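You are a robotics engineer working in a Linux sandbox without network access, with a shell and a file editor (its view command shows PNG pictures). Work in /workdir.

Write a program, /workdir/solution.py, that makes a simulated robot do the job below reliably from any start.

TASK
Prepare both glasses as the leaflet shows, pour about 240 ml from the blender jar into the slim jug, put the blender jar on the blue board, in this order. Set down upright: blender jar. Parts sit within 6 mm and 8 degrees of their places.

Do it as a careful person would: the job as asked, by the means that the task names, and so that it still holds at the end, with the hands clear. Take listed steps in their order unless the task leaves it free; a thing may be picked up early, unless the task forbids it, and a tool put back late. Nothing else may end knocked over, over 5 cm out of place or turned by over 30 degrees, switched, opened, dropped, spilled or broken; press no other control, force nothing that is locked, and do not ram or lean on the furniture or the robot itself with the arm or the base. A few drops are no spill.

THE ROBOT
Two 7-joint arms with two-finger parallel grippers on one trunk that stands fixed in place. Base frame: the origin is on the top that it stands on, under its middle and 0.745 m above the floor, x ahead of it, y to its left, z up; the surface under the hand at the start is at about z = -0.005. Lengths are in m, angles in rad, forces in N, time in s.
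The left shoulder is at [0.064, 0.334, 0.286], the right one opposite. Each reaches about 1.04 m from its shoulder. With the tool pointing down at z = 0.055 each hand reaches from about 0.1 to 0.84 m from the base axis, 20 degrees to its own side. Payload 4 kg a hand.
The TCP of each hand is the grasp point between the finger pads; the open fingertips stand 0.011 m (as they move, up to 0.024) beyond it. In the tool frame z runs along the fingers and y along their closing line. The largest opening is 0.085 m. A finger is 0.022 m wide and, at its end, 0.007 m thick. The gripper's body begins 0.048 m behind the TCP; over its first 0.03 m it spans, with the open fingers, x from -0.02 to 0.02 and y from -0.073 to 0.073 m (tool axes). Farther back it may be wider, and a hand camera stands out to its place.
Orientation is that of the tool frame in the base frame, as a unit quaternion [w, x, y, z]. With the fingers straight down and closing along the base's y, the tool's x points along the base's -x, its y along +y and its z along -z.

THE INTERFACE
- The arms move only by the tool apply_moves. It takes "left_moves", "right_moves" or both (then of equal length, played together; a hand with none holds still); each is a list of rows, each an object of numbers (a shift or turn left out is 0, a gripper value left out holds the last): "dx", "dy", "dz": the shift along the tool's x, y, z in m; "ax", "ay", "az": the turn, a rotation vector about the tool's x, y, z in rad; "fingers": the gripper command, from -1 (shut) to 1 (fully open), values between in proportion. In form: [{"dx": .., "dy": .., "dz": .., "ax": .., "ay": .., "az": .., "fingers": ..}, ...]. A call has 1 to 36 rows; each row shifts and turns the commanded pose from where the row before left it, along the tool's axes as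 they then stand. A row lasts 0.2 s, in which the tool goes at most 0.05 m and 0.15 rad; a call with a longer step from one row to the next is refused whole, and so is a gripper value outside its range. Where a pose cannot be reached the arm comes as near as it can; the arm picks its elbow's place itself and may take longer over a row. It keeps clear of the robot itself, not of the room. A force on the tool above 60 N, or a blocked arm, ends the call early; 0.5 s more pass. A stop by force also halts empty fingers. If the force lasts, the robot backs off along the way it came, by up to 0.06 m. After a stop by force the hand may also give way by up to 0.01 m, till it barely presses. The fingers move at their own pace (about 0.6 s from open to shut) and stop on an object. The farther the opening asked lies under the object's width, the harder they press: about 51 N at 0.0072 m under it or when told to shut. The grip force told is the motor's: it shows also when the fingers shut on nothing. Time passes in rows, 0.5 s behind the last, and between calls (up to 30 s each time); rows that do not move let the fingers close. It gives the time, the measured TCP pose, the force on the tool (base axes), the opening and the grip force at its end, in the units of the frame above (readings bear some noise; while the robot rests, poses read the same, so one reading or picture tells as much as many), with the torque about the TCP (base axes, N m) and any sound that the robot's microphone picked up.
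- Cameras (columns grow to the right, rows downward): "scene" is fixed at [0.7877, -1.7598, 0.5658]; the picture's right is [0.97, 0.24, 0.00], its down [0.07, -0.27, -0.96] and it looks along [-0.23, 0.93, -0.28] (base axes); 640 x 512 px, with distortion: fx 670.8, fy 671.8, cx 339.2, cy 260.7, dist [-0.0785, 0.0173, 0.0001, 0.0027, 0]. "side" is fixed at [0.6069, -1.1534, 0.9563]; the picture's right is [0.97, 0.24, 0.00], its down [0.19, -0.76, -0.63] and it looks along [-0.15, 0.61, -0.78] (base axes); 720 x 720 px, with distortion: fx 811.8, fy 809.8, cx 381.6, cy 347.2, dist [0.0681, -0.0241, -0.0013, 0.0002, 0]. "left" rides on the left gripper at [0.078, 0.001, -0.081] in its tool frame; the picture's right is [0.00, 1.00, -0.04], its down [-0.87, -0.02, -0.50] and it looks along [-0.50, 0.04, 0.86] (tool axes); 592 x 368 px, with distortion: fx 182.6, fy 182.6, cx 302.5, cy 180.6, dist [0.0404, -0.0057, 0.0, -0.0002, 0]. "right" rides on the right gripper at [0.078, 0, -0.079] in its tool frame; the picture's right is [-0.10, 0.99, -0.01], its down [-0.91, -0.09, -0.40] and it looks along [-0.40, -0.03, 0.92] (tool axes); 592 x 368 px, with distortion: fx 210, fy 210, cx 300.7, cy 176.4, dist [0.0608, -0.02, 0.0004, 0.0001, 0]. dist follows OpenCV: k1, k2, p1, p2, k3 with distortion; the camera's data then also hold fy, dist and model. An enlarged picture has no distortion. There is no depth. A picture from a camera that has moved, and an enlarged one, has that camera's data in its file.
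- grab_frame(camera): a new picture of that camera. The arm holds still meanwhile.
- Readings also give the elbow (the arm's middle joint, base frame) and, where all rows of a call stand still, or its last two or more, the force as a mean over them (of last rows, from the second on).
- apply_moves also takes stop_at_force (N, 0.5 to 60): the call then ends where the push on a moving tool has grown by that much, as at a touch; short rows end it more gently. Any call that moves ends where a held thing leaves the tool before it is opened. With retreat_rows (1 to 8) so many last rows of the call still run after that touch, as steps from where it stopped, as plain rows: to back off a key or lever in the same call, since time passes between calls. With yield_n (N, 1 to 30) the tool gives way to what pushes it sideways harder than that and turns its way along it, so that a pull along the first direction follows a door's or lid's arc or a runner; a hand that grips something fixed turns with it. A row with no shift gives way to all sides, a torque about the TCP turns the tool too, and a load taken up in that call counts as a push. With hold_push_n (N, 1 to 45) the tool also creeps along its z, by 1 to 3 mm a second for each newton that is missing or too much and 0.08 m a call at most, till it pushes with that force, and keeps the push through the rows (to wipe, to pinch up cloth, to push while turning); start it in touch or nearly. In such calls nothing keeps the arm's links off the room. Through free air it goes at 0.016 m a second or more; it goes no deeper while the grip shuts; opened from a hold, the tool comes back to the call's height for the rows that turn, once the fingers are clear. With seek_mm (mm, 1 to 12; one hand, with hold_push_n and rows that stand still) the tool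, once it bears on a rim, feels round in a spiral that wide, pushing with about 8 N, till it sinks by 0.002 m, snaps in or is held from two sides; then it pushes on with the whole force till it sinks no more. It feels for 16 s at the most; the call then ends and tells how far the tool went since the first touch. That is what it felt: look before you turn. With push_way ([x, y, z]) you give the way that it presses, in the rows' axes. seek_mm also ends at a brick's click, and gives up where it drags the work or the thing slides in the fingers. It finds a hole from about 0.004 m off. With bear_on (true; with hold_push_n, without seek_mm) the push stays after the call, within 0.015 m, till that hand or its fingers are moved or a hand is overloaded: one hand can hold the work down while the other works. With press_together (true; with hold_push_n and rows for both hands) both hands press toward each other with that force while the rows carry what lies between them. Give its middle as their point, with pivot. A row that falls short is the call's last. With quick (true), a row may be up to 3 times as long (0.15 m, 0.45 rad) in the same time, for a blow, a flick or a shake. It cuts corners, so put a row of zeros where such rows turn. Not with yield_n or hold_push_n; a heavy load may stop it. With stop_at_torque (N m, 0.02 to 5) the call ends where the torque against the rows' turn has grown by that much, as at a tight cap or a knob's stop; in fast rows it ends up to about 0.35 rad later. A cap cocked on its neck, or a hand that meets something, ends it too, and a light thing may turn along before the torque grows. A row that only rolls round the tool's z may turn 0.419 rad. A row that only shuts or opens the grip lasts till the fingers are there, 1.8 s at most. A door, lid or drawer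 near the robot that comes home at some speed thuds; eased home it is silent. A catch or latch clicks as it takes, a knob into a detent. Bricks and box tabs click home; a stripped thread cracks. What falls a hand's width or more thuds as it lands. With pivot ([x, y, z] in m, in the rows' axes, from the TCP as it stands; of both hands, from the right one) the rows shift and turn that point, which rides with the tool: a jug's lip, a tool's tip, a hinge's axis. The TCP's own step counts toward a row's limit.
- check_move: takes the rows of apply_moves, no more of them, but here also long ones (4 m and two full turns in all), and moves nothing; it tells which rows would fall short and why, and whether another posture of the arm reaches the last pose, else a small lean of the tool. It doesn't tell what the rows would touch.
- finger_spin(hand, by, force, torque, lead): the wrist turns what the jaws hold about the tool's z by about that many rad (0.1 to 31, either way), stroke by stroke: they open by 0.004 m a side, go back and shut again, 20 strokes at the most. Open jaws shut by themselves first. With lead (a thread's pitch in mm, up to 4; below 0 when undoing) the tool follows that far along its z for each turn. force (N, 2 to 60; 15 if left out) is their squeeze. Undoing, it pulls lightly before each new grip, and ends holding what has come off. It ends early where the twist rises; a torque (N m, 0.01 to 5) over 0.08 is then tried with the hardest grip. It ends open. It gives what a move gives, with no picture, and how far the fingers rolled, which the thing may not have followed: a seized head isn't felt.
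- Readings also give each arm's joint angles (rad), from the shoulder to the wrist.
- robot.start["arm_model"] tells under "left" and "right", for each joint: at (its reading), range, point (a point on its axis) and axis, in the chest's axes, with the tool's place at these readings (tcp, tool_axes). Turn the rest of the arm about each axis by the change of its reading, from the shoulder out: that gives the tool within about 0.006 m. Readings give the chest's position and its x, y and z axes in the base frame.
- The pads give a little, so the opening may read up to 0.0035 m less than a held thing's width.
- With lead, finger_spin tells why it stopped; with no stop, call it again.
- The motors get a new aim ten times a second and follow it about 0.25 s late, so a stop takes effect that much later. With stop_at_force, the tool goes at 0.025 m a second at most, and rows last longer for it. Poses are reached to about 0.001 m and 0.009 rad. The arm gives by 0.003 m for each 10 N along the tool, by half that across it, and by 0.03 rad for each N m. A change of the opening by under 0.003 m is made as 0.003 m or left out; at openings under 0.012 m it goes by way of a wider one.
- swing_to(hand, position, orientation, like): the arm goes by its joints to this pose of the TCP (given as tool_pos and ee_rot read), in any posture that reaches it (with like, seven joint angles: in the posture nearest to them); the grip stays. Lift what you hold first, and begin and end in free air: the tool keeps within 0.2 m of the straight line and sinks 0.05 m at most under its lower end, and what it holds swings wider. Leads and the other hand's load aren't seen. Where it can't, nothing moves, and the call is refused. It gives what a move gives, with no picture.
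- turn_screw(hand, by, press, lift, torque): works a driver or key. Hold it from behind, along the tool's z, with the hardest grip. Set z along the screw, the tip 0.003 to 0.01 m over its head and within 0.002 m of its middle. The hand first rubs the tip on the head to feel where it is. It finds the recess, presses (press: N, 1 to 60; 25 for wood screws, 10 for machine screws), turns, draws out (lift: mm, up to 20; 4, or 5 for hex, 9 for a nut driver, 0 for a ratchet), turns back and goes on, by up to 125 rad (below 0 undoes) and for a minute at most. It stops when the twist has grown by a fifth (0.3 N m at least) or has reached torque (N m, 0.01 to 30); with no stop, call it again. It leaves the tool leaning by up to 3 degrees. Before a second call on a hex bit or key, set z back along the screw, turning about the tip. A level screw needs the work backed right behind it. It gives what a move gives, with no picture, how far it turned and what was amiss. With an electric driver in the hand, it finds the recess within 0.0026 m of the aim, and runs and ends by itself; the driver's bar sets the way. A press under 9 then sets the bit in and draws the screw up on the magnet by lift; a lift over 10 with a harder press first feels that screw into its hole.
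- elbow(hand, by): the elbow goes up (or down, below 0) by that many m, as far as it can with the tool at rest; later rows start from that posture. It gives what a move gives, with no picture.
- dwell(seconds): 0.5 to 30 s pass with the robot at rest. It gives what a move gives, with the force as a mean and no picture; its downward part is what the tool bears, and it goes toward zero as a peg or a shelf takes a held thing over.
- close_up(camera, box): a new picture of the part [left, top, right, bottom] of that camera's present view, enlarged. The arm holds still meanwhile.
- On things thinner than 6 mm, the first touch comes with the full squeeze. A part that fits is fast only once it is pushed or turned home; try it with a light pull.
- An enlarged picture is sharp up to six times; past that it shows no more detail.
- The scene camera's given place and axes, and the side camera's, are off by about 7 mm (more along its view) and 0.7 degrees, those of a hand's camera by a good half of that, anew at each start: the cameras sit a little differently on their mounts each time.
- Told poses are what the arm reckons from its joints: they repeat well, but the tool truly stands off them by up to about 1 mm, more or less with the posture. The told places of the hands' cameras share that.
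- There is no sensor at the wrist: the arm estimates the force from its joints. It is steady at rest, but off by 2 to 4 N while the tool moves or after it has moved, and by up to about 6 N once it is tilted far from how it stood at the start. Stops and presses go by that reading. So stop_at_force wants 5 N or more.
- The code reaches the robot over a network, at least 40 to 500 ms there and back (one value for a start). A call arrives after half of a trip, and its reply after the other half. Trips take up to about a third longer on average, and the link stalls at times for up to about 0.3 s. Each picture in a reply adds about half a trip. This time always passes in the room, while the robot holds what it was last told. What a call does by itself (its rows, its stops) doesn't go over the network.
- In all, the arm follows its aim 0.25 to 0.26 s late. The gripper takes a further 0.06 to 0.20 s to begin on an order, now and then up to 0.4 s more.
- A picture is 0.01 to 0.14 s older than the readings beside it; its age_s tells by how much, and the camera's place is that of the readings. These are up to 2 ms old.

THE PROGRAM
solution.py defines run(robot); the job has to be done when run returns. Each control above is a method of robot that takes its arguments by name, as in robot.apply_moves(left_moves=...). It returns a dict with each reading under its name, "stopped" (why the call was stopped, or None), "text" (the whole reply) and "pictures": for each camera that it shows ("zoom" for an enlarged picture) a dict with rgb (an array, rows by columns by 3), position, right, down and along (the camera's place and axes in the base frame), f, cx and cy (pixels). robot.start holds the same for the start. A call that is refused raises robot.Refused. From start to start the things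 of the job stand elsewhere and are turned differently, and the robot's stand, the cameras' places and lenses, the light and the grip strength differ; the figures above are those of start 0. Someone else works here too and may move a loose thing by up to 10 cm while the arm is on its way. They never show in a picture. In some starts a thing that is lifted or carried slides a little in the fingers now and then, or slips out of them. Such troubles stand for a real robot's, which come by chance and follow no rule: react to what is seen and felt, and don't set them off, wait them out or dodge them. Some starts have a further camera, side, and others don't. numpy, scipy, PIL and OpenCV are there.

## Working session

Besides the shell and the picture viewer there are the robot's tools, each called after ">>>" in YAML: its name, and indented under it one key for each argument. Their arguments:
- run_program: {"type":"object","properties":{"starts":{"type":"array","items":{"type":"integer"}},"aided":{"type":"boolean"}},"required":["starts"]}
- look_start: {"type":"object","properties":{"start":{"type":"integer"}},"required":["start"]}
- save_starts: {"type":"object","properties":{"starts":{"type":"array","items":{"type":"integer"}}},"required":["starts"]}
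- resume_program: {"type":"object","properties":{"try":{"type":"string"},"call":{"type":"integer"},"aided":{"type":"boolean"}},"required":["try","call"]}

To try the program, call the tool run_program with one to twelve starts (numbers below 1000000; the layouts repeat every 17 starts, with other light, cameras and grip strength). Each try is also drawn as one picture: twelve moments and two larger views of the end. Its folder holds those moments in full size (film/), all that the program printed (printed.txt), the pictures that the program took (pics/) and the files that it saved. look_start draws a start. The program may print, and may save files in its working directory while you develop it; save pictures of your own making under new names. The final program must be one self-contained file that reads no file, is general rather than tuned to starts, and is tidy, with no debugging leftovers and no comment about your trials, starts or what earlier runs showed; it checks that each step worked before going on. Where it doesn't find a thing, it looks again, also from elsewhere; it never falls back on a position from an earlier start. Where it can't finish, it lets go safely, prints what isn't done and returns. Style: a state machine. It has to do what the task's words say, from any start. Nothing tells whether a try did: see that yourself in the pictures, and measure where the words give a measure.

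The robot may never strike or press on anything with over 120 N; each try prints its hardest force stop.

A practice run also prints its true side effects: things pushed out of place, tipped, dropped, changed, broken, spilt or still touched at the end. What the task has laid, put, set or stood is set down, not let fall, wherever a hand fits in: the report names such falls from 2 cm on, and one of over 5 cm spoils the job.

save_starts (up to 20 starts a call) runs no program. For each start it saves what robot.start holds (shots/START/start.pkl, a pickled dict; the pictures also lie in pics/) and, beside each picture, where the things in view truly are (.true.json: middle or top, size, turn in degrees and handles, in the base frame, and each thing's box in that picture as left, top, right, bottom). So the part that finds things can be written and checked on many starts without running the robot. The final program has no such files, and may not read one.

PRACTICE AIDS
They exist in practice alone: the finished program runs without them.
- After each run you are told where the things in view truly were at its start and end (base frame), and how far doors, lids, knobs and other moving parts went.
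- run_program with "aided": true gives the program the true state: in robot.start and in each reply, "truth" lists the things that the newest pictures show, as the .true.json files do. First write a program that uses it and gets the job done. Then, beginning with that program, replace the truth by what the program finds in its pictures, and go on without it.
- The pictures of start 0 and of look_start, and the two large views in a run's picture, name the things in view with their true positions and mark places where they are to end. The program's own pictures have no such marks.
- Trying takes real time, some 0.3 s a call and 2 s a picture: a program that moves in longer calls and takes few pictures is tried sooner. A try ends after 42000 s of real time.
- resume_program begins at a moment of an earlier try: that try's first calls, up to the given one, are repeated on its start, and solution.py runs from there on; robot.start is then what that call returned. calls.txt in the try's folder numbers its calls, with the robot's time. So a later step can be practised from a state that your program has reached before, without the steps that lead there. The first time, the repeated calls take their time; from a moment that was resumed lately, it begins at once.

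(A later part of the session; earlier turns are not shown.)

View /workdir/tmp/a.png

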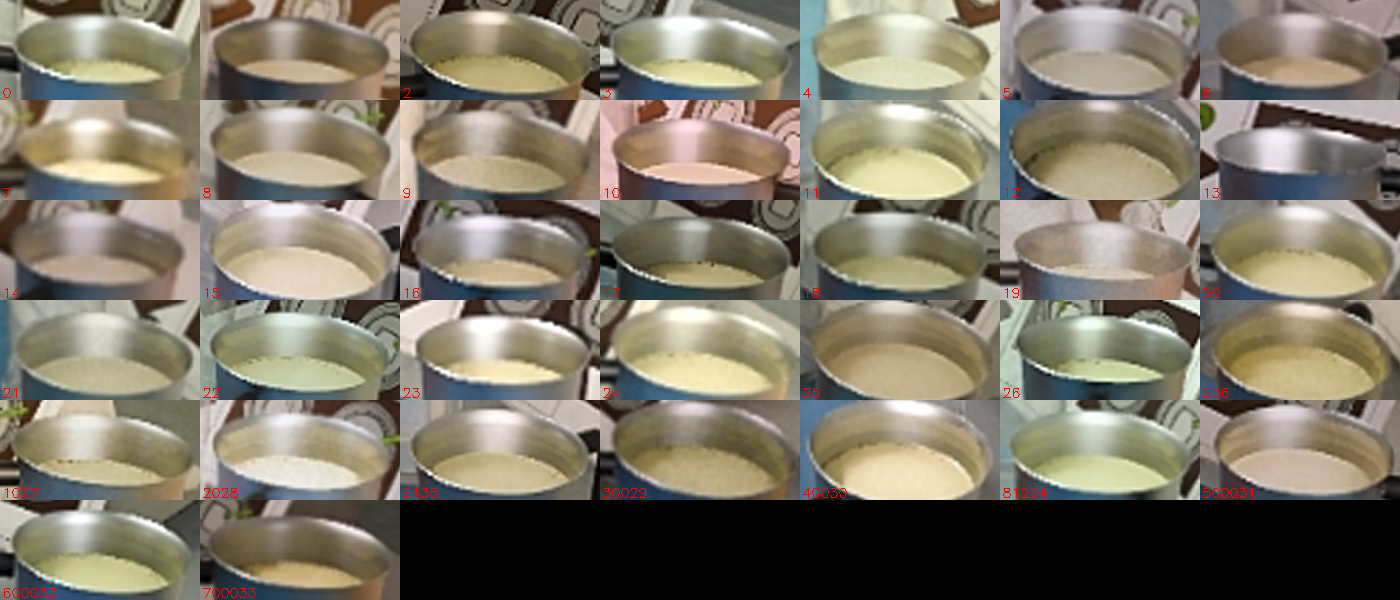

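```bash
cd /workdir && wc -l src/* && cat build.sh && cat src/a_geom.py src/b_arm.py
```

```text
  107 src/a_geom.py
  157 src/b_arm.py
  152 src/c_view.py
   81 src/d_shapes.py
   83 src/e_find.py
   82 src/f_juice.py
  121 src/g_plan.py
  138 src/h_bench.py
  313 src/i_job.py
   94 src/x_collect.py
   38 src/x_ice.py
   79 src/x_spy.py
    6 src/y_dry.py
   22 src/y_hold.py
    8 src/y_jar.py
    8 src/y_pour.py
   12 src/y_pour2.py
    8 src/y_resume.py
 1509 total
#!/bin/sh
# build.sh [dev files...]
cd /workdir; cat src/[a-w]_*.py "$@" > solution.py; python -m py_compile solution.py
"""Prepare two glasses as the leaflet shows, pour 240 ml into the slim jug, park the blender jar.

The right arm does the job and finds everything with its own camera. The work is a state
machine (class Job): each state does one step, checks it and names the state that follows.
Lengths are in m and angles in rad; heights of things are taken from the board's top.
"""
from collections import Counter, namedtuple
from copy import copy
from itertools import combinations, product

import cv2
import numpy as np
from scipy.optimize import brentq, least_squares
from scipy.spatial.transform import Rotation

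rad = np.radians
UP = np.array([0.0, 0.0, 1.0])
FINGERS_DOWN = np.diag([-1.0, 1.0, -1.0])
Pose = namedtuple("Pose", "p R")
Match = namedtuple("Match", "pose score")
STILL = Pose(np.zeros(3), np.eye(3))


class Trouble(Exception):
    """A step did not go as it should."""


# ---------------------------------------------------------------- geometry

def wrap(angle, period=2 * np.pi):
    return (angle + period / 2) % period - period / 2


def unit(v):
    return v / np.linalg.norm(v, axis=-1, keepdims=True)


def toward(angle):
    """The level unit vector(s) with this bearing."""
    return np.stack([np.cos(angle), np.sin(angle), np.zeros_like(angle, float)], axis=-1)


def bearing(v):
    return np.arctan2(v[..., 1], v[..., 0])


def apart(a, b):
    """The distance seen from above."""
    return np.linalg.norm((a - b)[..., :2], axis=-1)


def at_height(p, z):
    return np.array([p[0], p[1], z])


def turn(vector):
    return Rotation.from_rotvec(vector).as_matrix()


def turn_vector(R):
    return Rotation.from_matrix(R).as_rotvec()


def yawed(angle):
    c, s = np.cos(angle), np.sin(angle)
    return np.array([[c, -s, 0], [s, c, 0], [0, 0, 1]])


def pitched(angle):
    return turn([0, angle, 0])


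def shifted(pose, by):
    return Pose(pose.p + by, pose.R)


def backed(pose, by):
    """The pose drawn back along the fingers."""
    return shifted(pose, -by * pose.R[:, 2])


def chain(a, b):
    return Pose(a.p + a.R @ b.p, a.R @ b.R)


def inverse(a):
    return Pose(-a.R.T @ a.p, a.R.T)


def spun(pose, angle):
    """The pose turned about the vertical through it."""
    return Pose(pose.p, yawed(angle) @ pose.R)


def placed_at(pose, rows):
    """Rows that begin with x, y, z in the pose's frame, brought into the outer frame."""
    rows = np.asarray(rows, float)
    return np.column_stack([pose.p + rows[:, :3] @ pose.R.T, rows[:, 3:]])


def lean_and_heading(R):
    """Split a tool orientation into a lean (a level rotation vector) and a turn about the vertical."""
    axis = np.cross(-UP, R[:, 2])
    lean = axis * np.arctan2(np.linalg.norm(axis), -R[2, 2]) / max(np.linalg.norm(axis), 1e-9)
    return lean, bearing(-(turn(-lean) @ R)[:, 0])


# ---------------------------------------------------------------- the arm

WIDEST = 0.085


def fingertip(width):
    """How far the fingertips stand beyond the TCP at this opening."""
    return np.sqrt(0.0575 ** 2 - (width / 2 - 0.0057) ** 2) - 0.033


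def hand_balls(width):
    """Balls (x, y, z, radius) in the tool frame that cover the fingers, gripper, camera and wrist."""
    end, half = fingertip(width), width / 2
    balls = [(0, 0, -0.1, 0.04), (0, 0, -0.13, 0.042), (0.085, 0, -0.092, 0.022), (0.055, 0, -0.11, 0.015),
             (-0.045, 0, -0.105, 0.025), (0.055, 0.025, -0.155, 0.028), (0.055, -0.025, -0.155, 0.028)]
    balls += [(0, 0, -z, 0.05) for z in (0.17, 0.22, 0.27, 0.31)]
    for side in (-1, 1):
        balls += [(x, side * (half + 0.0065), end - z, 0.0065) for x in (-0.005, 0.005) for z in (0.005, 0.017, 0.03)]
        balls += [(0, side * (half + 0.016), end - 0.052, 0.018), (0, side * (half / 2 + 0.038), -0.052, 0.018),
                  (0, side * 0.056, -0.078, 0.019)]
    return np.array(balls)


class Arm:
    """The right arm: absolute poses on top of the robot's relative rows."""

    def __init__(self, robot):
        self.robot = robot
        model = robot.start["arm_model"]["right"]
        joints = np.array(model["point"])
        self.shoulder = np.array([*joints[0, :2], joints[1, 2]]) + robot.start["chest position"]
        self.upper = np.linalg.norm(joints[3] - joints[1])
        self.fore = np.linalg.norm(joints[5] - joints[3])
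        self.hand = np.linalg.norm(model["tcp"] - joints[5])
        self.read(robot.start)
        self.aim = self.pose

    def read(self, reply):
        w, x, y, z = reply["right_ee_rot"]
        self.pose = Pose(np.array(reply["right_tool_pos"]), Rotation.from_quat([x, y, z, w]).as_matrix())
        self.width = reply["right_gripper_width"]
        self.squeeze = reply["right_grip_force"]
        self.force = np.array(reply["right_ft_force"])
        self.elbow = np.array(reply["right_elbow"])

    def wrist(self, pose):
        return pose.p - self.hand * pose.R[:, 2] - self.shoulder

    def ease(self, poses):
        """How far (in rad, roughly) the joints stay from their ends with the elbow up; below 0: out of reach."""
        def angle(a, b):
            return np.arccos(np.clip(np.sum(a * b, 1), -1, 1))

        wrist, R = np.array([self.wrist(pose) for pose in poses]), np.array([pose.R for pose in poses])
        span = np.linalg.norm(wrist, axis=1, keepdims=True)
        bend = (span ** 2 - self.upper ** 2 - self.fore ** 2) / (2 * self.upper * self.fore)
        if np.abs(bend).max() >= 1:
            return 0.7 - np.abs(bend).max()
        elbow = np.arccos(bend)
        hinge = unit(np.cross(UP, wrist))
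        dip = np.arctan2(self.upper * np.sin(elbow), self.fore + self.upper * bend)
        forearm = (np.cos(dip) * wrist + np.sin(dip) * np.cross(hinge, wrist)) / span
        knuckle = unit(np.cross(forearm, R[:, :, 2]))
        nod, twist, roll = angle(forearm, R[:, :, 2]), angle(hinge, knuckle), angle(knuckle, -R[:, :, 1])
        return min(map(np.min, (elbow - 0.3, 2.45 - elbow, nod - 0.25, 1.96 - nod, 1.6 - twist, 2.85 - roll,
                                5 * (np.hypot(wrist[:, 0], wrist[:, 1]) - 0.17))))

    def home_heading(self, p):
        """The heading at this place that has the last joint in the middle of its range."""
        return bearing(p - self.shoulder) + np.pi

    def way(self, start, goal, step=0.04, swing=0.14):
        """Poses from start to goal, turning the way round that the last joint allows."""
        ends = []
        for pose in (start, goal):
            lean, heading = lean_and_heading(pose.R)
            home = bearing(self.wrist(pose)) + np.pi
            ends.append((lean, home + wrap(heading - home)))
        (lean0, heading0), (lean1, heading1) = ends
        if abs(wrap(heading1 - heading0)) < 0.3 and apart(start.p, goal.p) < 0.08:
            heading1 = heading0 + wrap(heading1 - heading0)
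        angle = abs(heading1 - heading0) + np.linalg.norm(lean1 - lean0)
        count = int(np.ceil(max(np.linalg.norm(goal.p - start.p) / step, angle / swing, 1)))
        return [Pose(start.p + t * (goal.p - start.p),
                     turn(lean0 + t * (lean1 - lean0)) @ yawed(heading0 + t * (heading1 - heading0)) @ FINGERS_DOWN)
                for t in np.arange(1, count + 1) / count]

    def follow(self, poses, width=None, rest=0, **options):
        """One row for each pose. Returns why the robot stopped early, or None."""
        poses = list(poses) + [poses[-1]] * rest
        for first in range(0, len(poses), 36):
            part = [self.aim] + poses[first:first + 36]
            rows = []
            for before, after in zip(part, part[1:]):
                step = chain(inverse(before), after)
                rows.append(dict(zip(("dx", "dy", "dz", "ax", "ay", "az"), map(float, [*step.p, *turn_vector(step.R)]))))
            if width is not None:
                rows[0]["fingers"] = float(np.clip(2 * width / WIDEST - 1, -1, 1))
            reply = self.robot.apply_moves(right_moves=rows, **options)
            self.read(reply)
            self.aim = part[-1]
            if reply["stopped"]:
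                on_line = "row's line" in reply["stopped"]
                self.aim = self.nearest_on(part) if on_line else self.pose
                return reply["stopped"]
            miss = chain(inverse(self.aim), self.pose)
            if np.linalg.norm(miss.p) > 0.012 or np.linalg.norm(turn_vector(miss.R)) > 0.08:
                self.swing(self.pose)
                return "the arm fell short"
        return None

    def nearest_on(self, poses):
        """The pose on this path that is nearest to the measured one."""
        found = []
        for a, b in zip(poses, poses[1:]):
            line = b.p - a.p
            t = np.clip((self.pose.p - a.p) @ line / max(line @ line, 1e-12), 0, 1)
            found.append(Pose(a.p + t * line, a.R @ turn(t * turn_vector(a.R.T @ b.R))))
        return min(found, key=lambda pose: np.linalg.norm(pose.p - self.pose.p))

    def move(self, *goals, width=None, rest=0, step=0.04, swing=0.14):
        """Go through free air by way of these poses."""
        poses = [self.aim]
        for goal in goals:
            poses += self.way(poses[-1], goal, step, swing)
        stopped = self.follow(poses[1:], width, rest)
        if stopped:
            raise Trouble(stopped)

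    def feel(self, goal, force, step=0.005):
        """Creep toward the goal till something pushes back. Returns how far short of it that was."""
        stopped = self.follow(self.way(self.aim, goal, step), stop_at_force=force)
        if stopped and "as much as was asked" not in stopped:
            raise Trouble(stopped)
        return np.linalg.norm(goal.p - self.aim.p)

    def jaws(self, width):
        self.follow([self.aim], width)
        return self.width

    def raise_elbow(self):
        """Long turns let the elbow wander sideways; put it back on top."""
        if abs((self.elbow - self.shoulder) @ unit(np.cross(UP, self.wrist(self.pose)))) > 0.08:
            self.swing(self.aim)
            self.follow([self.aim], rest=2)

    def swing(self, pose):
        """Go by the joints to this pose, with the elbow up."""
        x, y, z, w = map(float, Rotation.from_matrix(pose.R).as_quat())
        reach = float(bearing(self.wrist(pose)))
        roll = float(wrap(lean_and_heading(pose.R)[1] - reach - np.pi))
        reply = self.robot.swing_to(hand="right", position=[float(v) for v in pose.p], orientation=[w, x, y, z],
                                    like=[reach, 0.3, 0.0, 1.5, 0.0, 1.3, roll])
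        self.read(reply)
        self.aim = self.pose if reply["stopped"] else pose
```

```bash
cd /workdir && cat src/c_view.py src/d_shapes.py
```

```text
# ---------------------------------------------------------------- pictures

class View:
    """One picture with its camera. `hidden` are balls (x, y, z, radius) in the camera's frame that block it."""

    def __init__(self, picture, mount=STILL, hidden=()):
        self.rgb = np.ascontiguousarray(picture["rgb"], np.uint8)
        axes = np.column_stack([picture[axis] for axis in ("right", "down", "along")])
        self.told = Pose(np.array(picture["position"], float), axes)
        self.pose = chain(self.told, mount)
        self.focal = np.array([picture["f"], picture.get("fy", picture["f"])], float)
        self.centre = np.array([picture["cx"], picture["cy"]], float)
        self.dist = np.array(picture.get("dist", np.zeros(5)), float)
        rows, columns = self.rgb.shape[:2]
        rays = self.rays(np.dstack(np.meshgrid(np.arange(2, columns, 4), np.arange(2, rows, 4))))
        clear = np.ones(rays.shape[:2], np.float32)
        for ball in hidden:
            distance = np.linalg.norm(ball[:3])
            clear[rays @ ball[:3] > np.sqrt(distance ** 2 - ball[3] ** 2)] = 0
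        self.clear = cv2.resize(clear, (columns, rows))

    def rays(self, pixels):
        """Unit sight lines in the camera's frame."""
        flat = (np.reshape(pixels, (-1, 1, 2)) - self.centre) / self.focal
        flat = cv2.undistortPoints(flat, np.eye(3), self.dist)[:, 0]
        return unit(np.column_stack([flat, np.ones(len(flat))])).reshape(*np.shape(pixels)[:-1], 3)

    def project(self, points):
        local = (points - self.pose.p) @ self.pose.R
        depth = np.maximum(local[..., 2], np.hypot(local[..., 0], local[..., 1]) / 2)
        x, y = local[..., 0] / depth, local[..., 1] / depth
        k1, k2, p1, p2 = self.dist[:4]
        r2 = x * x + y * y
        gain = 1 + r2 * (k1 + k2 * r2) + 2 * (p1 * y + p2 * x) + 9 * (r2 > 3)
        return np.stack([x * gain + p2 * r2, y * gain + p1 * r2], axis=-1) * self.focal + self.centre

    def sample(self, points, blur=0.0):
        """The colours at a grid of points, and whether each is in sight."""
        at = self.project(points).astype(np.float32)
        rgb = self.rgb.astype(np.float32)
        if blur > 0.5:
            rgb = cv2.GaussianBlur(rgb, (0, 0), blur)
        return (cv2.remap(rgb, at, None, cv2.INTER_LINEAR, borderMode=cv2.BORDER_REPLICATE),
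                cv2.remap(self.clear, at, None, cv2.INTER_LINEAR))

    def greens(self):
        """The same view, white where it shows the green of a lime's peel and black elsewhere."""
        r, g, b = np.moveaxis(cv2.GaussianBlur(self.rgb.astype(np.float32), (0, 0), 0.7), 2, 0)
        green = np.clip(((g - b) / (g + 12) - 0.3) / 0.2, 0, 1) * np.clip((g / (r + 1) - 0.85) / 0.15, 0, 1)
        view = copy(self)
        view.rgb = np.dstack([255 * green] * 3)
        return view


def grid(frame, half, step):
    """Points on the frame's xy plane, to `half` either side of its origin; columns run along x."""
    along = np.arange(-round(half / step), round(half / step) + 1) * step
    return frame.p + along[None, :, None] * frame.R[:, 0] + along[:, None, None] * frame.R[:, 1]


def camera_mount(views, board):
    """How the hand camera truly sits against its told place: the fit that makes sight lines to the same spots meet."""
    sift = cv2.SIFT_create(contrastThreshold=0.015, enable_precise_upscale=True)
    step = 0.0015
    plane = grid(board, 0.6, step)
    spots = []
    for view in views:
        rgb, clear = view.sample(plane)
        keys, looks = sift.detectAndCompute(rgb.astype(np.uint8), cv2.erode(np.uint8(clear > 0.99), np.ones((9, 9))))
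        if len(keys) > 10:
            places = plane[0, 0] + cv2.KeyPoint_convert(keys) * step @ board.R.T[:2]
            spots.append((view, unit((places - view.pose.p) @ view.pose.R), looks))
    pairs = []
    for (a, rays_a, looks_a), (b, rays_b, looks_b) in combinations(spots, 2):
        same = [m for m, rival in cv2.BFMatcher().knnMatch(looks_a, looks_b, k=2) if m.distance < 0.8 * rival.distance]
        pairs.append((a.told, b.told, rays_a[[m.queryIdx for m in same]], rays_b[[m.trainIdx for m in same]]))

    def mount(x):
        return Pose(x[:3] * 0.003, turn(x[3:] * 0.006))

    def misses(x):
        found = []
        for a, b, rays_a, rays_b in pairs:
            a, b = chain(a, mount(x)), chain(b, mount(x))
            normal_a, normal_b = np.cross(a.p - b.p, rays_a @ a.R.T), np.cross(a.p - b.p, rays_b @ b.R.T)
            found.append(np.sum(normal_a * (rays_b @ b.R.T), 1) / np.sqrt(np.sum(normal_a ** 2 + normal_b ** 2, 1)))
        return np.concatenate(found) / 0.0015

    x = np.zeros(6)
    for limit in (20, 3):
        good = np.abs(misses(x)) < limit
        x = least_squares(lambda x: np.r_[misses(x)[good], x / 2], x, loss="cauchy").x
    if good.sum() < 40:
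        raise Trouble("too little is seen to check the hand camera's mount")
    return mount(x)


def edges(views, frame, half, step):
    """The edges that the views agree on, if they lie in the frame's xy plane.

    Each cell holds a vector at twice the angle of the edge's normal, whatever the contrast or its sign.
    """
    points = grid(frame, half, step)
    total, sight = np.zeros((*points.shape[:2], 2), np.float32), np.zeros(points.shape[:2], np.float32)
    for view in views:
        rgb, clear = view.sample(points, 0.5 * step * view.focal[0] / np.linalg.norm(frame.p - view.pose.p))
        shade = cv2.GaussianBlur(np.log(rgb + 20), (0, 0), 0.6)
        gx, gy = cv2.Scharr(shade, -1, 1, 0) / 32, cv2.Scharr(shade, -1, 0, 1) / 32
        around = cv2.GaussianBlur((gx * gx + gy * gy).mean(2), (0, 0), 2.0)
        clear = cv2.erode(clear, np.ones((5, 5)))
        total += np.dstack([(gx * gx - gy * gy).mean(2), 2 * (gx * gy).mean(2)]) * (clear / (around + 1e-4))[..., None]
        sight += clear
    return total / np.maximum(sight, max(1, len(views) / 3))[..., None]


def stencil(lines, cells, step):
    """Polylines (complex x + iy) drawn the way `edges` would show them."""
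    drawn = np.zeros((2 * cells + 1, 2 * cells + 1), complex)
    for line in lines:
        run = np.r_[0, np.cumsum(np.abs(np.diff(line)))]
        points = np.interp(np.arange(0, run[-1], step / 3), run, line) / step
        spots = np.round(points[1:] + cells * (1 + 1j))
        np.add.at(drawn, (spots.imag.astype(int), spots.real.astype(int)), -np.exp(2j * np.angle(np.diff(points))))
    return np.dstack([drawn.real, drawn.imag]).astype(np.float32)


def scan(shape, views, guess, reach, step, turns=(0.0,), count=1):
    """The poses near the guess, shifted and turned in its xy plane, where the shape's outlines fit best.

    A shape maps the eye's place (in the thing's frame) to its outlines: {height: polylines}.
    """
    eye = (np.mean([view.pose.p for view in views], 0) - guess.p) @ guess.R
    cells = int(max(np.abs(line).max() for lines in shape(eye).values() for line in lines) / step * 1.15) + 2
    span = round(reach / step)
    fields = {z: edges(views, shifted(guess, z * guess.R[:, 2]), (cells + span) * step, step) for z in shape(eye)}
    scores = []
    for angle in turns:
        drawn = {z: stencil([line * np.exp(1j * angle) for line in lines], cells, step)
                 for z, lines in shape(eye @ yawed(angle)).items()}
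        score = sum(cv2.matchTemplate(fields[z], drawn[z], cv2.TM_CCORR) for z in drawn)
        scores.append(cv2.GaussianBlur(score, (0, 0), 0.6) / sum(np.linalg.norm(d, axis=2).sum() for d in drawn.values()))
    scores, places = np.array(scores), grid(guess, span * step, step)
    found = []
    for _ in range(count):
        best, row, column = np.unravel_index(scores.argmax(), scores.shape)
        away, askew = np.linalg.norm(places - places[row, column], axis=2), wrap(np.array(turns) - turns[best])
        crest = np.maximum(scores[:, away < 4 * step] - 0.85 * scores.max(), 1e-12) * (np.abs(askew) < 0.3)[:, None]
        place = np.average(places[away < 4 * step], 0, crest.sum(0))
        found.append(Match(Pose(place, guess.R @ yawed(turns[best] + np.average(askew, 0, crest.sum(1)))), scores.max()))
        scores[:, away < 0.03] = 0
    return found


# ---------------------------------------------------------------- the things

ROUND = np.exp(1j * np.linspace(0, 2 * np.pi, 73))
BOARD_HALF, BOARD_TOP = (0.35, 0.185), 0.007
SEATS, SEAT_TOP, SAUCER_FLOOR, GLASS_HEIGHT = (-0.062, 0.062), 0.012, 0.004, 0.079
JAR_RADIUS, JAR_HEIGHT, JUG_RADIUS, JUG_HEIGHT = 0.045, 0.113, 0.034, 0.136
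ICE_RIDGES = [np.array(ridge) / 1000 for ridge in (
    (-3.6 + 14.2j, -2.1 + 10.6j, 1.9 + 8.7j, 6.6 + 8.7j), (2.8 + 1.9j, 7.5 + 0.9j, 11.9 - 1.7j, 14.7 - 4.9j),
    (1.9 - 1.3j, 0.6 - 6j, -0.4 - 9.8j, -0.6 - 13.2j), (-10.8 + 7.9j, -4.7 + 7.4j, -1.3 + 5.3j, 2.3j),
    (5.8 - 7j, 6.6 - 9.8j, 9.4 - 11.5j))]
ICE_SKIN = np.array([way / np.linalg.norm(way, 7) * (0.0179, 0.0165, 0.0148)
                     for way in product(np.linspace(-1, 1, 9), repeat=3) if max(map(abs, way)) == 1])


def oblong(x, y):
    return np.array([x + 1j * y, -x + 1j * y, -x - 1j * y, x - 1j * y, x + 1j * y])


def bar(inner, outer, half):
    """A handle's top bar from above: two sides and a round end."""
    return np.r_[inner - 1j * half, outer - half - 1j * half * ROUND[:37:4], inner + 1j * half]


def fixed(outlines):
    return lambda eye: outlines


def ice_cube(eye):
    """A rounded cube's outline as the eye sees it, and the ridges on its top that tell which way round it lies."""
    shadow = (ICE_SKIN + (ICE_SKIN - eye) * ICE_SKIN[:, 2:] / (eye[2] - ICE_SKIN[:, 2:]))[:, :2]
    hull = cv2.convexHull(np.float32(shadow * 1000))[:, 0] @ [0.001, 0.001j]
    return {0.0: [np.r_[hull, hull[0]]], 0.014: ICE_RIDGES}


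# count: how many there are; period: the turn after which it looks the same (0: round); rest: the height of its
# origin where it waits; sure: the score that proves it; posts: upright cylinders (x, y, top, radius, height) round it.
Kind = namedtuple("Kind", "name count period rest sure posts shape")
STAND = Kind("stand", 1, np.pi, 0.0, 0.45, tuple((x, 0, SEAT_TOP, 0.07, SEAT_TOP) for x in SEATS),
             fixed({0.0115: [oblong(0.122, 0.062)] + [0.041 * ROUND + x for x in SEATS]}))
SAUCER = Kind("saucer", 2, 0, 0.0, 0.6, ((0, 0, 0.018, 0.05, 0.018),),
              fixed({0.016: [0.05 * ROUND, 0.0463 * ROUND], 0.004: [0.0393 * ROUND]}))
GLASS = Kind("glass", 2, 0, 0.0, 0.75, ((0, 0, GLASS_HEIGHT, 0.037, GLASS_HEIGHT),),
             fixed({0.078: [0.0358 * ROUND, 0.0346 * ROUND], 0.003: [0.035 * ROUND]}))
DISH = Kind("ice dish", 1, np.pi, 0.0, 0.9, tuple((x, 0, 0.012, 0.042, 0.012) for x in (-0.029, 0.029)),
            fixed({0.011: [0.0695 * ROUND.real + 0.0425j * ROUND.imag]}))
ICE = Kind("ice cube", 2, 2 * np.pi, 0.019, 0.58, ((0, 0, 0.015, 0.02, 0.03),), ice_cube)
LIME = Kind("lime wheel", 2, np.pi, 0.0355, 0.7, tuple((x, 0, 0.022, 0.008, 0.044) for x in (-0.014, 0, 0.014)),
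            fixed({0.0: [oblong(0.022, 0.0032)]}))
JAR_HANDLE, JUG_HANDLE = {0.104: [bar(0.046, 0.08, 0.0063)]}, {0.118: [bar(0.036, 0.071, 0.006)]}
JUG_MOUTH = {0.135: [0.0335 * ROUND], 0.123: [0.031 * ROUND], 0.108: [0.0315 * ROUND]}
JAR = Kind("blender jar", 1, 2 * np.pi, 0.0, 0.75,
           ((0, 0, JAR_HEIGHT, JAR_RADIUS, 0.05), (0, 0, 0.063, 0.039, 0.063), (0.066, 0, 0.11, 0.015, 0.075)),
           fixed({JAR_HEIGHT: [JAR_RADIUS * ROUND], **JAR_HANDLE}))
JUG = Kind("slim jug", 1, 2 * np.pi, 0.0, 0.55, ((0, 0, JUG_HEIGHT, 0.036, JUG_HEIGHT), (0.058, 0, 0.125, 0.015, 0.09)),
           fixed({**JUG_MOUTH, **JUG_HANDLE}))
HANDLES = {JAR: fixed(JAR_HANDLE), JUG: fixed(JUG_HANDLE)}


def on_stand(kind, side):
    """Where the leaflet puts this part, in the stand's frame (y away from the reader)."""
    foot = np.array([SEATS[side], 0, SEAT_TOP + SAUCER_FLOOR])
    if kind is LIME:
        angle = rad((150, 30)[side])
        return Pose(foot + 0.035 * toward(angle) + (GLASS_HEIGHT - 0.0045) * UP, yawed(angle))
    return Pose(foot + {SAUCER: -SAUCER_FLOOR, GLASS: 0.0, ICE: 0.019}[kind] * UP, np.eye(3))


def skin(kind):
    """Points (x, y, z, 0) round the tops and feet of the thing's posts."""
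    return np.array([(x + radius * spot.real, y + radius * spot.imag, z, 0)
                     for x, y, top, radius, height in kind.posts for z in (top, top - height) for spot in ROUND[:-1:4]])


def look_alike_turns(kind):
    return np.arange(0, 2 * np.pi - 0.01, kind.period or rad(15))


def telling_turns(kind, step):
    return np.arange(0, max(kind.period - 0.01, 0.01), step)
```

```bash
cd /workdir && cat src/e_find.py src/f_juice.py
```

```text
# ---------------------------------------------------------------- finding them

def blue_board(views):
    """Roughly where the board lies: the oblong that covers the most blue. Its y points away from the first view."""
    frame, step = Pose(np.array([0.4, 0.0, BOARD_TOP]), np.eye(3)), 0.008
    plane = grid(frame, 1.4, step)
    blue = np.zeros(plane.shape[:2], np.float32)
    for view in views:
        rgb, clear = view.sample(plane)
        tint = np.log((rgb[..., 2] + 15) / (rgb[..., 0] + 15))
        blue = np.maximum(blue, clear * np.clip((tint - np.median(tint[clear > 0.5]) - 0.2) / 0.2, 0, 1))
    fits = []
    for angle in rad(np.arange(0, 180, 2)):
        local = grid(STILL, 0.42, step) @ yawed(angle)
        cover = cv2.filter2D(blue, -1, np.float32((np.abs(local[..., :2]) < BOARD_HALF).all(2)))
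        fits.append(Match(Pose(plane.reshape(-1, 3)[cover.argmax()], yawed(angle)), cover.max() * step ** 2))
    board, area = max(fits, key=lambda fit: fit.score)
    if area < np.prod(BOARD_HALF):
        raise Trouble("the blue board is not in sight")
    return board if board.R[:, 1] @ (board.p - views[0].pose.p) > 0 else Pose(board.p, board.R @ yawed(np.pi))


def sweep(score, values):
    """The middle of the peak that the score has over these values, and the peak's height."""
    scores = np.array([score(value) for value in values])
    near = np.abs(np.arange(len(values)) - scores.argmax()) < 4
    return np.average(values, weights=near * np.maximum(scores - 0.8 * scores.max(), 1e-12)), scores.max()


def green_spots(views, frame, count):
    """Where in the frame's xy plane the views agree that there is something lime green."""
    plane = grid(frame, 0.45, 0.002)
    green = cv2.GaussianBlur(sum(rgb[..., 0] * clear for rgb, clear in (view.greens().sample(plane) for view in views)), (0, 0), 5)
    found = []
    for _ in range(count):
        found.append(Match(Pose(plane.reshape(-1, 3)[green.argmax()], frame.R), green.max()))
        green[apart(plane, found[-1].pose.p) < 0.04] = 0
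    return found


def fit(kind, view, guess, reach):
    """The best match for the thing near the guess, however it is turned, in a close picture."""
    views = [view.greens() if kind is LIME else view]
    rough = scan(kind.shape, views, guess, reach, 0.001, telling_turns(kind, rad(5)))[0].pose
    if kind in HANDLES:
        rough = scan(HANDLES[kind], views, rough, 0, 0.001, telling_turns(kind, rad(1.25)))[0].pose
    turns = rad(np.arange(-6, 7)) if kind.period else [0.0]
    return max((scan(kind.shape, views, spun(rough, quarter * np.pi / 2), 0.003, 0.0005, turns)[0]
                for quarter in range(4 if kind is ICE else 1)), key=lambda match: match.score)


class Eye:
    """The camera on the right hand."""

    def __init__(self, robot, arm):
        self.robot, self.arm = robot, arm
        self.lens = View(robot.start["pictures"]["right"])
        self.place = chain(inverse(arm.pose), self.lens.told)
        self.mount = STILL

    def stance(self, point, swivel, tilt):
        """The tool pose that has the camera at this point."""
        R = yawed(self.arm.home_heading(point) + rad(swivel)) @ FINGERS_DOWN @ pitched(rad(tilt))
        return Pose(point - R @ self.place.p, R)

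    def picture(self, points=None, mask_fingers=True):
        """A new picture: all that the camera sees, or enlarged round these points."""
        if points is None:
            picture = self.robot.grab_frame(camera="right")["pictures"]["right"]
        else:
            self.lens.pose = chain(self.arm.pose, self.place)
            pixels, size = self.lens.project(points), np.array(self.lens.rgb.shape[1::-1])
            first = np.clip(pixels.min(0), 0, size - 40)
            box = [int(v) for v in (*first, *np.clip(pixels.max(0), first + 40, size))]
            picture = self.robot.close_up(camera="right", box=box)["pictures"]["zoom"]
        balls = hand_balls(self.arm.width) + (0, 0, 0, 0.004)
        return View(picture, self.mount, placed_at(inverse(self.place), balls[(balls[:, 2] > -0.085) & mask_fingers]))

    def picture_of(self, kind, pose, margin=0.02):
        points = placed_at(pose, skin(kind))[:, :3]
        return self.picture(np.vstack([points + margin * way for way in toward(rad(np.arange(0, 360, 45)))]))


# ---------------------------------------------------------------- the juice

WANTED_ML, CLOSE_ENOUGH_ML = 240, 20
READY_TILT = rad(16)
Bore = namedtuple("Bore", "floor top radius flare")
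BORES = {JAR: Bore(0.022, JAR_HEIGHT, 0.0416, 0.083), JUG: Bore(0.004, JUG_HEIGHT, 0.029, 0.0)}


def bore_radius(bore, z):
    return bore.radius - bore.flare * (bore.top - z)


def millilitres(bore, level, tilt=0.0):
    """What the vessel holds when the juice stands at this level on the wall toward which it is tilted."""
    z = np.linspace(bore.floor, bore.top, 400)
    radius = bore_radius(bore, z)
    chord = np.clip(((level - z) / max(np.tan(tilt), 1e-3) - bore_radius(bore, level)) / radius, -1, 1)
    return 1e6 * (bore.top - bore.floor) * np.mean(radius ** 2 * (np.arccos(-chord) + chord * np.sqrt(1 - chord ** 2)))


def brim_tilt(ml):
    """The tilt at which this much juice just reaches the jar's lip."""
    tilts = rad(np.arange(88, 0, -1))
    return np.interp(ml, [millilitres(BORES[JAR], JAR_HEIGHT, tilt) for tilt in tilts], tilts)


def juice_level(bore, sights):
    """The height at which the juice's edge fits all (view, vessel's pose) pairs, and how well it fits."""
    def score(z):
        edge = fixed({0.0: [bore_radius(bore, z) * np.exp(1j * np.linspace(-1, 1, 25))]})
        return np.mean([scan(edge, [view], Pose(pose.p + z * UP, yawed(bearing(pose.p - view.pose.p))), 0, 0.0006)[0].score
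                        for view, pose in sights])

    return sweep(score, np.arange(bore.floor, bore.top - 0.008, 0.001))


def jar_in_hand(view, guess, level):
    """Where the held jar is, which may have sagged from the upright guess: its rim and the juice's level edge tell."""
    mouth = shifted(guess, JAR_HEIGHT * UP)
    eye, ring = (view.pose.p - mouth.p) @ mouth.R, ROUND[::2]
    best, spans = np.array([0.0, 0.0, -0.008, rad(7)]), np.array([0.014, 0.004, 0.013, rad(11)])
    for step, counts in ((0.0012, (23, 7, 14, 10)), (0.0005, (13, 7, 13, 15))):
        tries = best + spans * np.array(list(product(*(np.linspace(-1, 1, count) for count in counts))))
        x, y, z, sag = tries.T[:, :, None]
        shore = level - bore_radius(BORES[JAR], level) * np.tan(sag) * ring.real
        field, scores = edges([view], mouth, 0.072, step), 0
        for spot, height in ((JAR_RADIUS * ring, 0), (bore_radius(BORES[JAR], shore) * ring, shore - JAR_HEIGHT)):
            tipped = x + 1j * z + (spot.real + 1j * height) * np.exp(1j * sag)
            seen = (tipped.real + 1j * (spot.imag + y) - complex(*eye[:2])) * eye[2] / (eye[2] - tipped.imag)
            cell = ((seen[:, 1:] + complex(*eye[:2])) / step + len(field) // 2 * (1 + 1j)).astype(np.complex64)
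            found = cv2.remap(field, cell.real, cell.imag, cv2.INTER_LINEAR) @ [1, 1j]
            along = np.roll(cell, -1, 1) - np.roll(cell, 1, 1)
            scores = scores - np.mean((found * np.conj(along) / along).real, 1) / 2
        best = tries[scores.argmax()]
        spans = np.array([0.002, 0.001, 0.003, rad(3.5)])
    best = np.average(tries, 0, np.maximum(scores - 0.9 * scores.max(), 1e-12))
    R = guess.R @ pitched(-best[3])
    return Match(Pose(mouth.p + mouth.R @ best[:3] - JAR_HEIGHT * R[:, 2], R), scores.max())


def pouring(jug, side, skew, tilt):
    """The jar's pose at this tilt, with its lip over the jug's middle and its wall just clear of the jug's rim.

    The jar is at the bearing `side` from the jug, and its handle is turned by `skew` from there.
    Upright, it keeps so far back that the camera sees the jug.
    """
    back = np.interp(tilt, rad([0, 16, 20, 28, 45, 70]), [0.075, 0.017, 0.01, 0.0, 0.003, 0.006])
    wall = tilt + BORES[JAR].flare
    above = max(0.012 if tilt > rad(20) else 0.062, (JUG_RADIUS - 0.003 + 0.007 / np.cos(wall) - back) / np.tan(wall))
    R = yawed(side) @ pitched(-tilt)
    lip = jug.p + (JUG_HEIGHT + above) * UP + back * toward(side)
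    return Pose(lip - R @ (-JAR_RADIUS, 0, JAR_HEIGHT), R @ yawed(skew))


def pour_tilts(have_ml, pour_ml):
    """One tilt for each row. A thin stream clings to the jar and a thick one is wider than the jug,
    so the stream starts briskly, keeps an even flow and is cut off briskly."""
    first, last = brim_tilt(have_ml), brim_tilt(have_ml - pour_ml) + rad(5.5)
    steady = [brim_tilt(ml) + rad(8.5) for ml in np.arange(have_ml, have_ml - pour_ml, -11)]
    return np.r_[first + rad([-6, 1.5]), [tilt for tilt in steady if tilt < last], last - rad([0, 0, 8, 16, 20])]
```

```bash
cd /workdir && cat src/g_plan.py
```

```text
# ---------------------------------------------------------------- grips and ways

def pinch(spot, width, lean, roll=0, swivel=0):
    """The tool's pose on a thing with the fingertips at this spot; the angles are in degrees."""
    R = yawed(rad(swivel)) @ pitched(rad(lean)) @ yawed(rad(roll)) @ FINGERS_DOWN
    return backed(Pose(np.array(spot, float), R), fingertip(width))


# On the jar's handle, with the fingertips' corners against the jar's wall, which keeps it from sagging.
POURING_HOLD = pinch((0.0485, 0, 0.0715), 0.013, 30)
TURNING_HOLDS = [backed(pinch((0.069, 0, 0.093), 0.013, lean, roll), -0.02)
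                 for roll, leans in ((0, range(0, 61, 10)), (180, range(-40, 31, 10))) for lean in leans]
ROCKING_HOLD = pinch((0, 0, 0.051), 0.072, -20)
ICE_RELEASE = Pose(np.array([0.003, -0.0005, 0.035]), pitched(rad(4)))

# The openings to come with, to ask for, to expect and to leave with; lead: the length of the straight way in and out.
Grip = namedtuple("Grip", "open ask width release lead holds")
GRIPS = {
    SAUCER: Grip(0.014, 0.0, 0.004, 0.013, 0.035, [pinch((0.0412, 0, 0.0075), 0.004, 37, roll) for roll in (-90, 90)]),
    GLASS: Grip(WIDEST, 0.064, 0.072, WIDEST, 0.04, [pinch((0, 0, 0.045), 0.072, lean) for lean in (-15, 0, 15)]),
    ICE: Grip(0.044, 0.026, 0.033, 0.038, 0.06, [pinch((-0.0015, 0, -0.005), 0.033, -4, roll) for roll in (0, 180)]),
    LIME: Grip(0.025, 0.003, 0.006, 0.02, 0.042,
               [backed(pinch((0, 0, 0), 0.006, lean), 0.0085) for lean in range(-30, 31, 5)]),
    JAR: Grip(0.028, 0.0, 0.013, 0.026, 0.04, TURNING_HOLDS)}
Plan = namedtuple("Plan", "strain choice")


def shortlist(plans, count):
    return sorted(plans, key=lambda plan: plan.strain)[:count]


def easiest(plans):
    return shortlist(plans, 1)[0]


class Space:
    """Rates poses and ways by how near they come to things and to the joints' ends. A strain of 1 is too near."""

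    def __init__(self, arm, board, things):
        self.arm, self.board = arm, board
        self.posts = np.vstack([np.zeros((0, 5))] + [placed_at(pose, kind.posts) for kind, pose in things])

    def crowding(self, balls, spare=None):
        """The strain from the posts, except those round the point `spare`, and from the leaflet behind the board."""
        posts = self.posts if spare is None else self.posts[apart(self.posts[:, :3], spare) > self.posts[:, 3]]
        out = np.stack([apart(balls[:, None, :3], posts[:, :3]) - posts[:, 3], balls[:, None, 2] - posts[:, 2]])
        _, y, z, radius = placed_at(inverse(self.board), balls).T
        leaflet = np.maximum(BOARD_HALF[1] + 0.005 + 0.4 * z - y, z - 0.27)
        gaps = np.column_stack([np.linalg.norm(np.maximum(out, 0), axis=0) + np.minimum(out.max(0), 0), leaflet])
        return np.exp(-(gaps - radius[:, None]).min(0) / 0.006).sum()

    def strain(self, poses, balls, spare=None):
        reach = np.exp(-self.arm.ease(poses) / 0.15)
        return reach + self.crowding(np.vstack([placed_at(pose, balls) for pose in poses]), spare)

    def grasp(self, kind, pose, hold):
        grip, tool = GRIPS[kind], chain(pose, hold)
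        return self.strain([tool, backed(tool, grip.lead), shifted(tool, 0.03 * UP)], hand_balls(grip.open), pose.p)

    def route(self, kind, hold, start, goal, lifted=True):
        """The tool poses that carry the thing level and low from above start to above goal, or else slide it there."""
        grip = GRIPS[kind]
        balls = np.vstack([hand_balls(grip.width), placed_at(inverse(hold), skin(kind))])
        line, spin = goal.p - start.p, bearing((goal.R @ start.R.T)[:, 0])
        arcs = product(np.arange(0, 0.13, 0.025), (0.2, 1.0), (0.0, -0.1, 0.1)) if lifted else [(0.0, 0.0, 0.0)]
        plans = []
        for angle, (rise, slope, bow) in product((spin, spin - np.copysign(2 * np.pi, spin)), arcs):
            t = np.linspace(0, 1, int(max(abs(angle) / 0.25, (np.linalg.norm(line) + 2 * abs(bow)) / 0.025, 10)) + 2)
            points = start.p + np.outer(t, line) + np.outer(np.sin(np.pi * t), bow * toward(bearing(line) + np.pi / 2))
            points[:, 2] = np.minimum(start.p[2] + slope * t, goal.p[2] + slope * (1 - t))
            points[:, 2] = np.minimum(points[:, 2], max(start.p[2], goal.p[2]) + rise) + lifted * grip.lead
            poses = [chain(Pose(point, yawed(part * angle) @ start.R), hold) for part, point in zip(t, points)]
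            plans.append(Plan(self.strain(poses, balls) + rise + 1.5 * abs(bow) + 0.02 * abs(angle), poses))
        return easiest(plans)

    def transfer(self, kind, source, goal):
        """The hold, and the look-alike poses of source and goal, that make the part easiest to move."""
        plans = []
        for hold in GRIPS[kind].holds:
            ends = [shortlist((Plan(self.grasp(kind, spun(end, angle), hold), spun(end, angle))
                               for angle in look_alike_turns(kind)), 2) for end in (source, goal)]
            plans += [Plan(a.strain + b.strain + hold.R[2, 2] + 1, (hold, a.choice, b.choice)) for a, b in product(*ends)]
        return easiest(Plan(strain + self.route(kind, *choice).strain, choice) for strain, choice in shortlist(plans, 6))

    def holding_jar(self, jars, spare=None):
        """The strain of holding the jar in these poses."""
        return (self.crowding(np.vstack([placed_at(jar, skin(JAR)) for jar in jars]), spare)
                + self.strain([chain(jar, POURING_HOLD) for jar in jars], hand_balls(GRIPS[JAR].width)))

    def pour(self, jug):
        """The easiest side and skew to pour with, and the jar's poses from upright to ready."""
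        def plan(side, skew):
            jars = [pouring(jug, side, skew, tilt) for tilt in rad([20, 30, 45, 60, 78])]
            return Plan(self.holding_jar(jars, jug.p) + 0.2 * abs(skew), (side, skew))

        side, skew = easiest(plan(*rad(angles)) for angles in product(range(0, 360, 8), (-30, 0, 30))).choice
        side, skew = easiest(plan(*rad(by) + (side, skew)) for by in product(range(-6, 7, 2), range(-10, 11, 5))).choice
        ways = [Plan(0.15 * (abs(orbit) + abs(twist)), [pouring(jug, side + part * orbit, skew + part * twist, (1 - part) * READY_TILT)
                                                        for part in np.linspace(1, 0, 7)])
                for orbit, twist in rad(list(product(range(-20, 21, 10), range(-50, 51, 10)))) if abs(skew + twist) < 1]
        return side, skew, min(ways, key=lambda way: way.strain + self.holding_jar(way.choice, jug.p)).choice

    def standing_place(self, jar, hold, lifted=True, next_use=lambda pose: 0.0):
        """A free place near the jar, well inside the board, where it can be stood with this hold."""
        spots = [spot for spot in grid(self.board, BOARD_HALF[0], 0.025).reshape(-1, 3)
                 if inside(self.board, spot, JAR_RADIUS + 0.015)
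                 and np.all(apart(self.posts[:, :3], spot) - self.posts[:, 3] > JAR_RADIUS + 0.01)]
        if not spots:
            raise Trouble("there is no free place for the jar on the board")
        poses = [Pose(spot, yawed(angle)) for spot in sorted(spots, key=lambda spot: apart(spot, jar.p))[:25]
                 for angle in rad(np.arange(0, 360, 20))]
        plans = [Plan(self.grasp(JAR, pose, hold) + self.crowding(placed_at(pose, skin(JAR))) + apart(pose.p, jar.p), pose)
                 for pose in poses]
        plans = shortlist((Plan(strain + next_use(pose), pose) for strain, pose in shortlist(plans, 200)), 12)
        return easiest(Plan(strain + self.route(JAR, hold, jar, pose, lifted).strain, pose) for strain, pose in plans)


def inside(board, point, margin):
    return np.all(np.abs((point - board.p) @ board.R)[:2] < np.array(BOARD_HALF) - margin)
```

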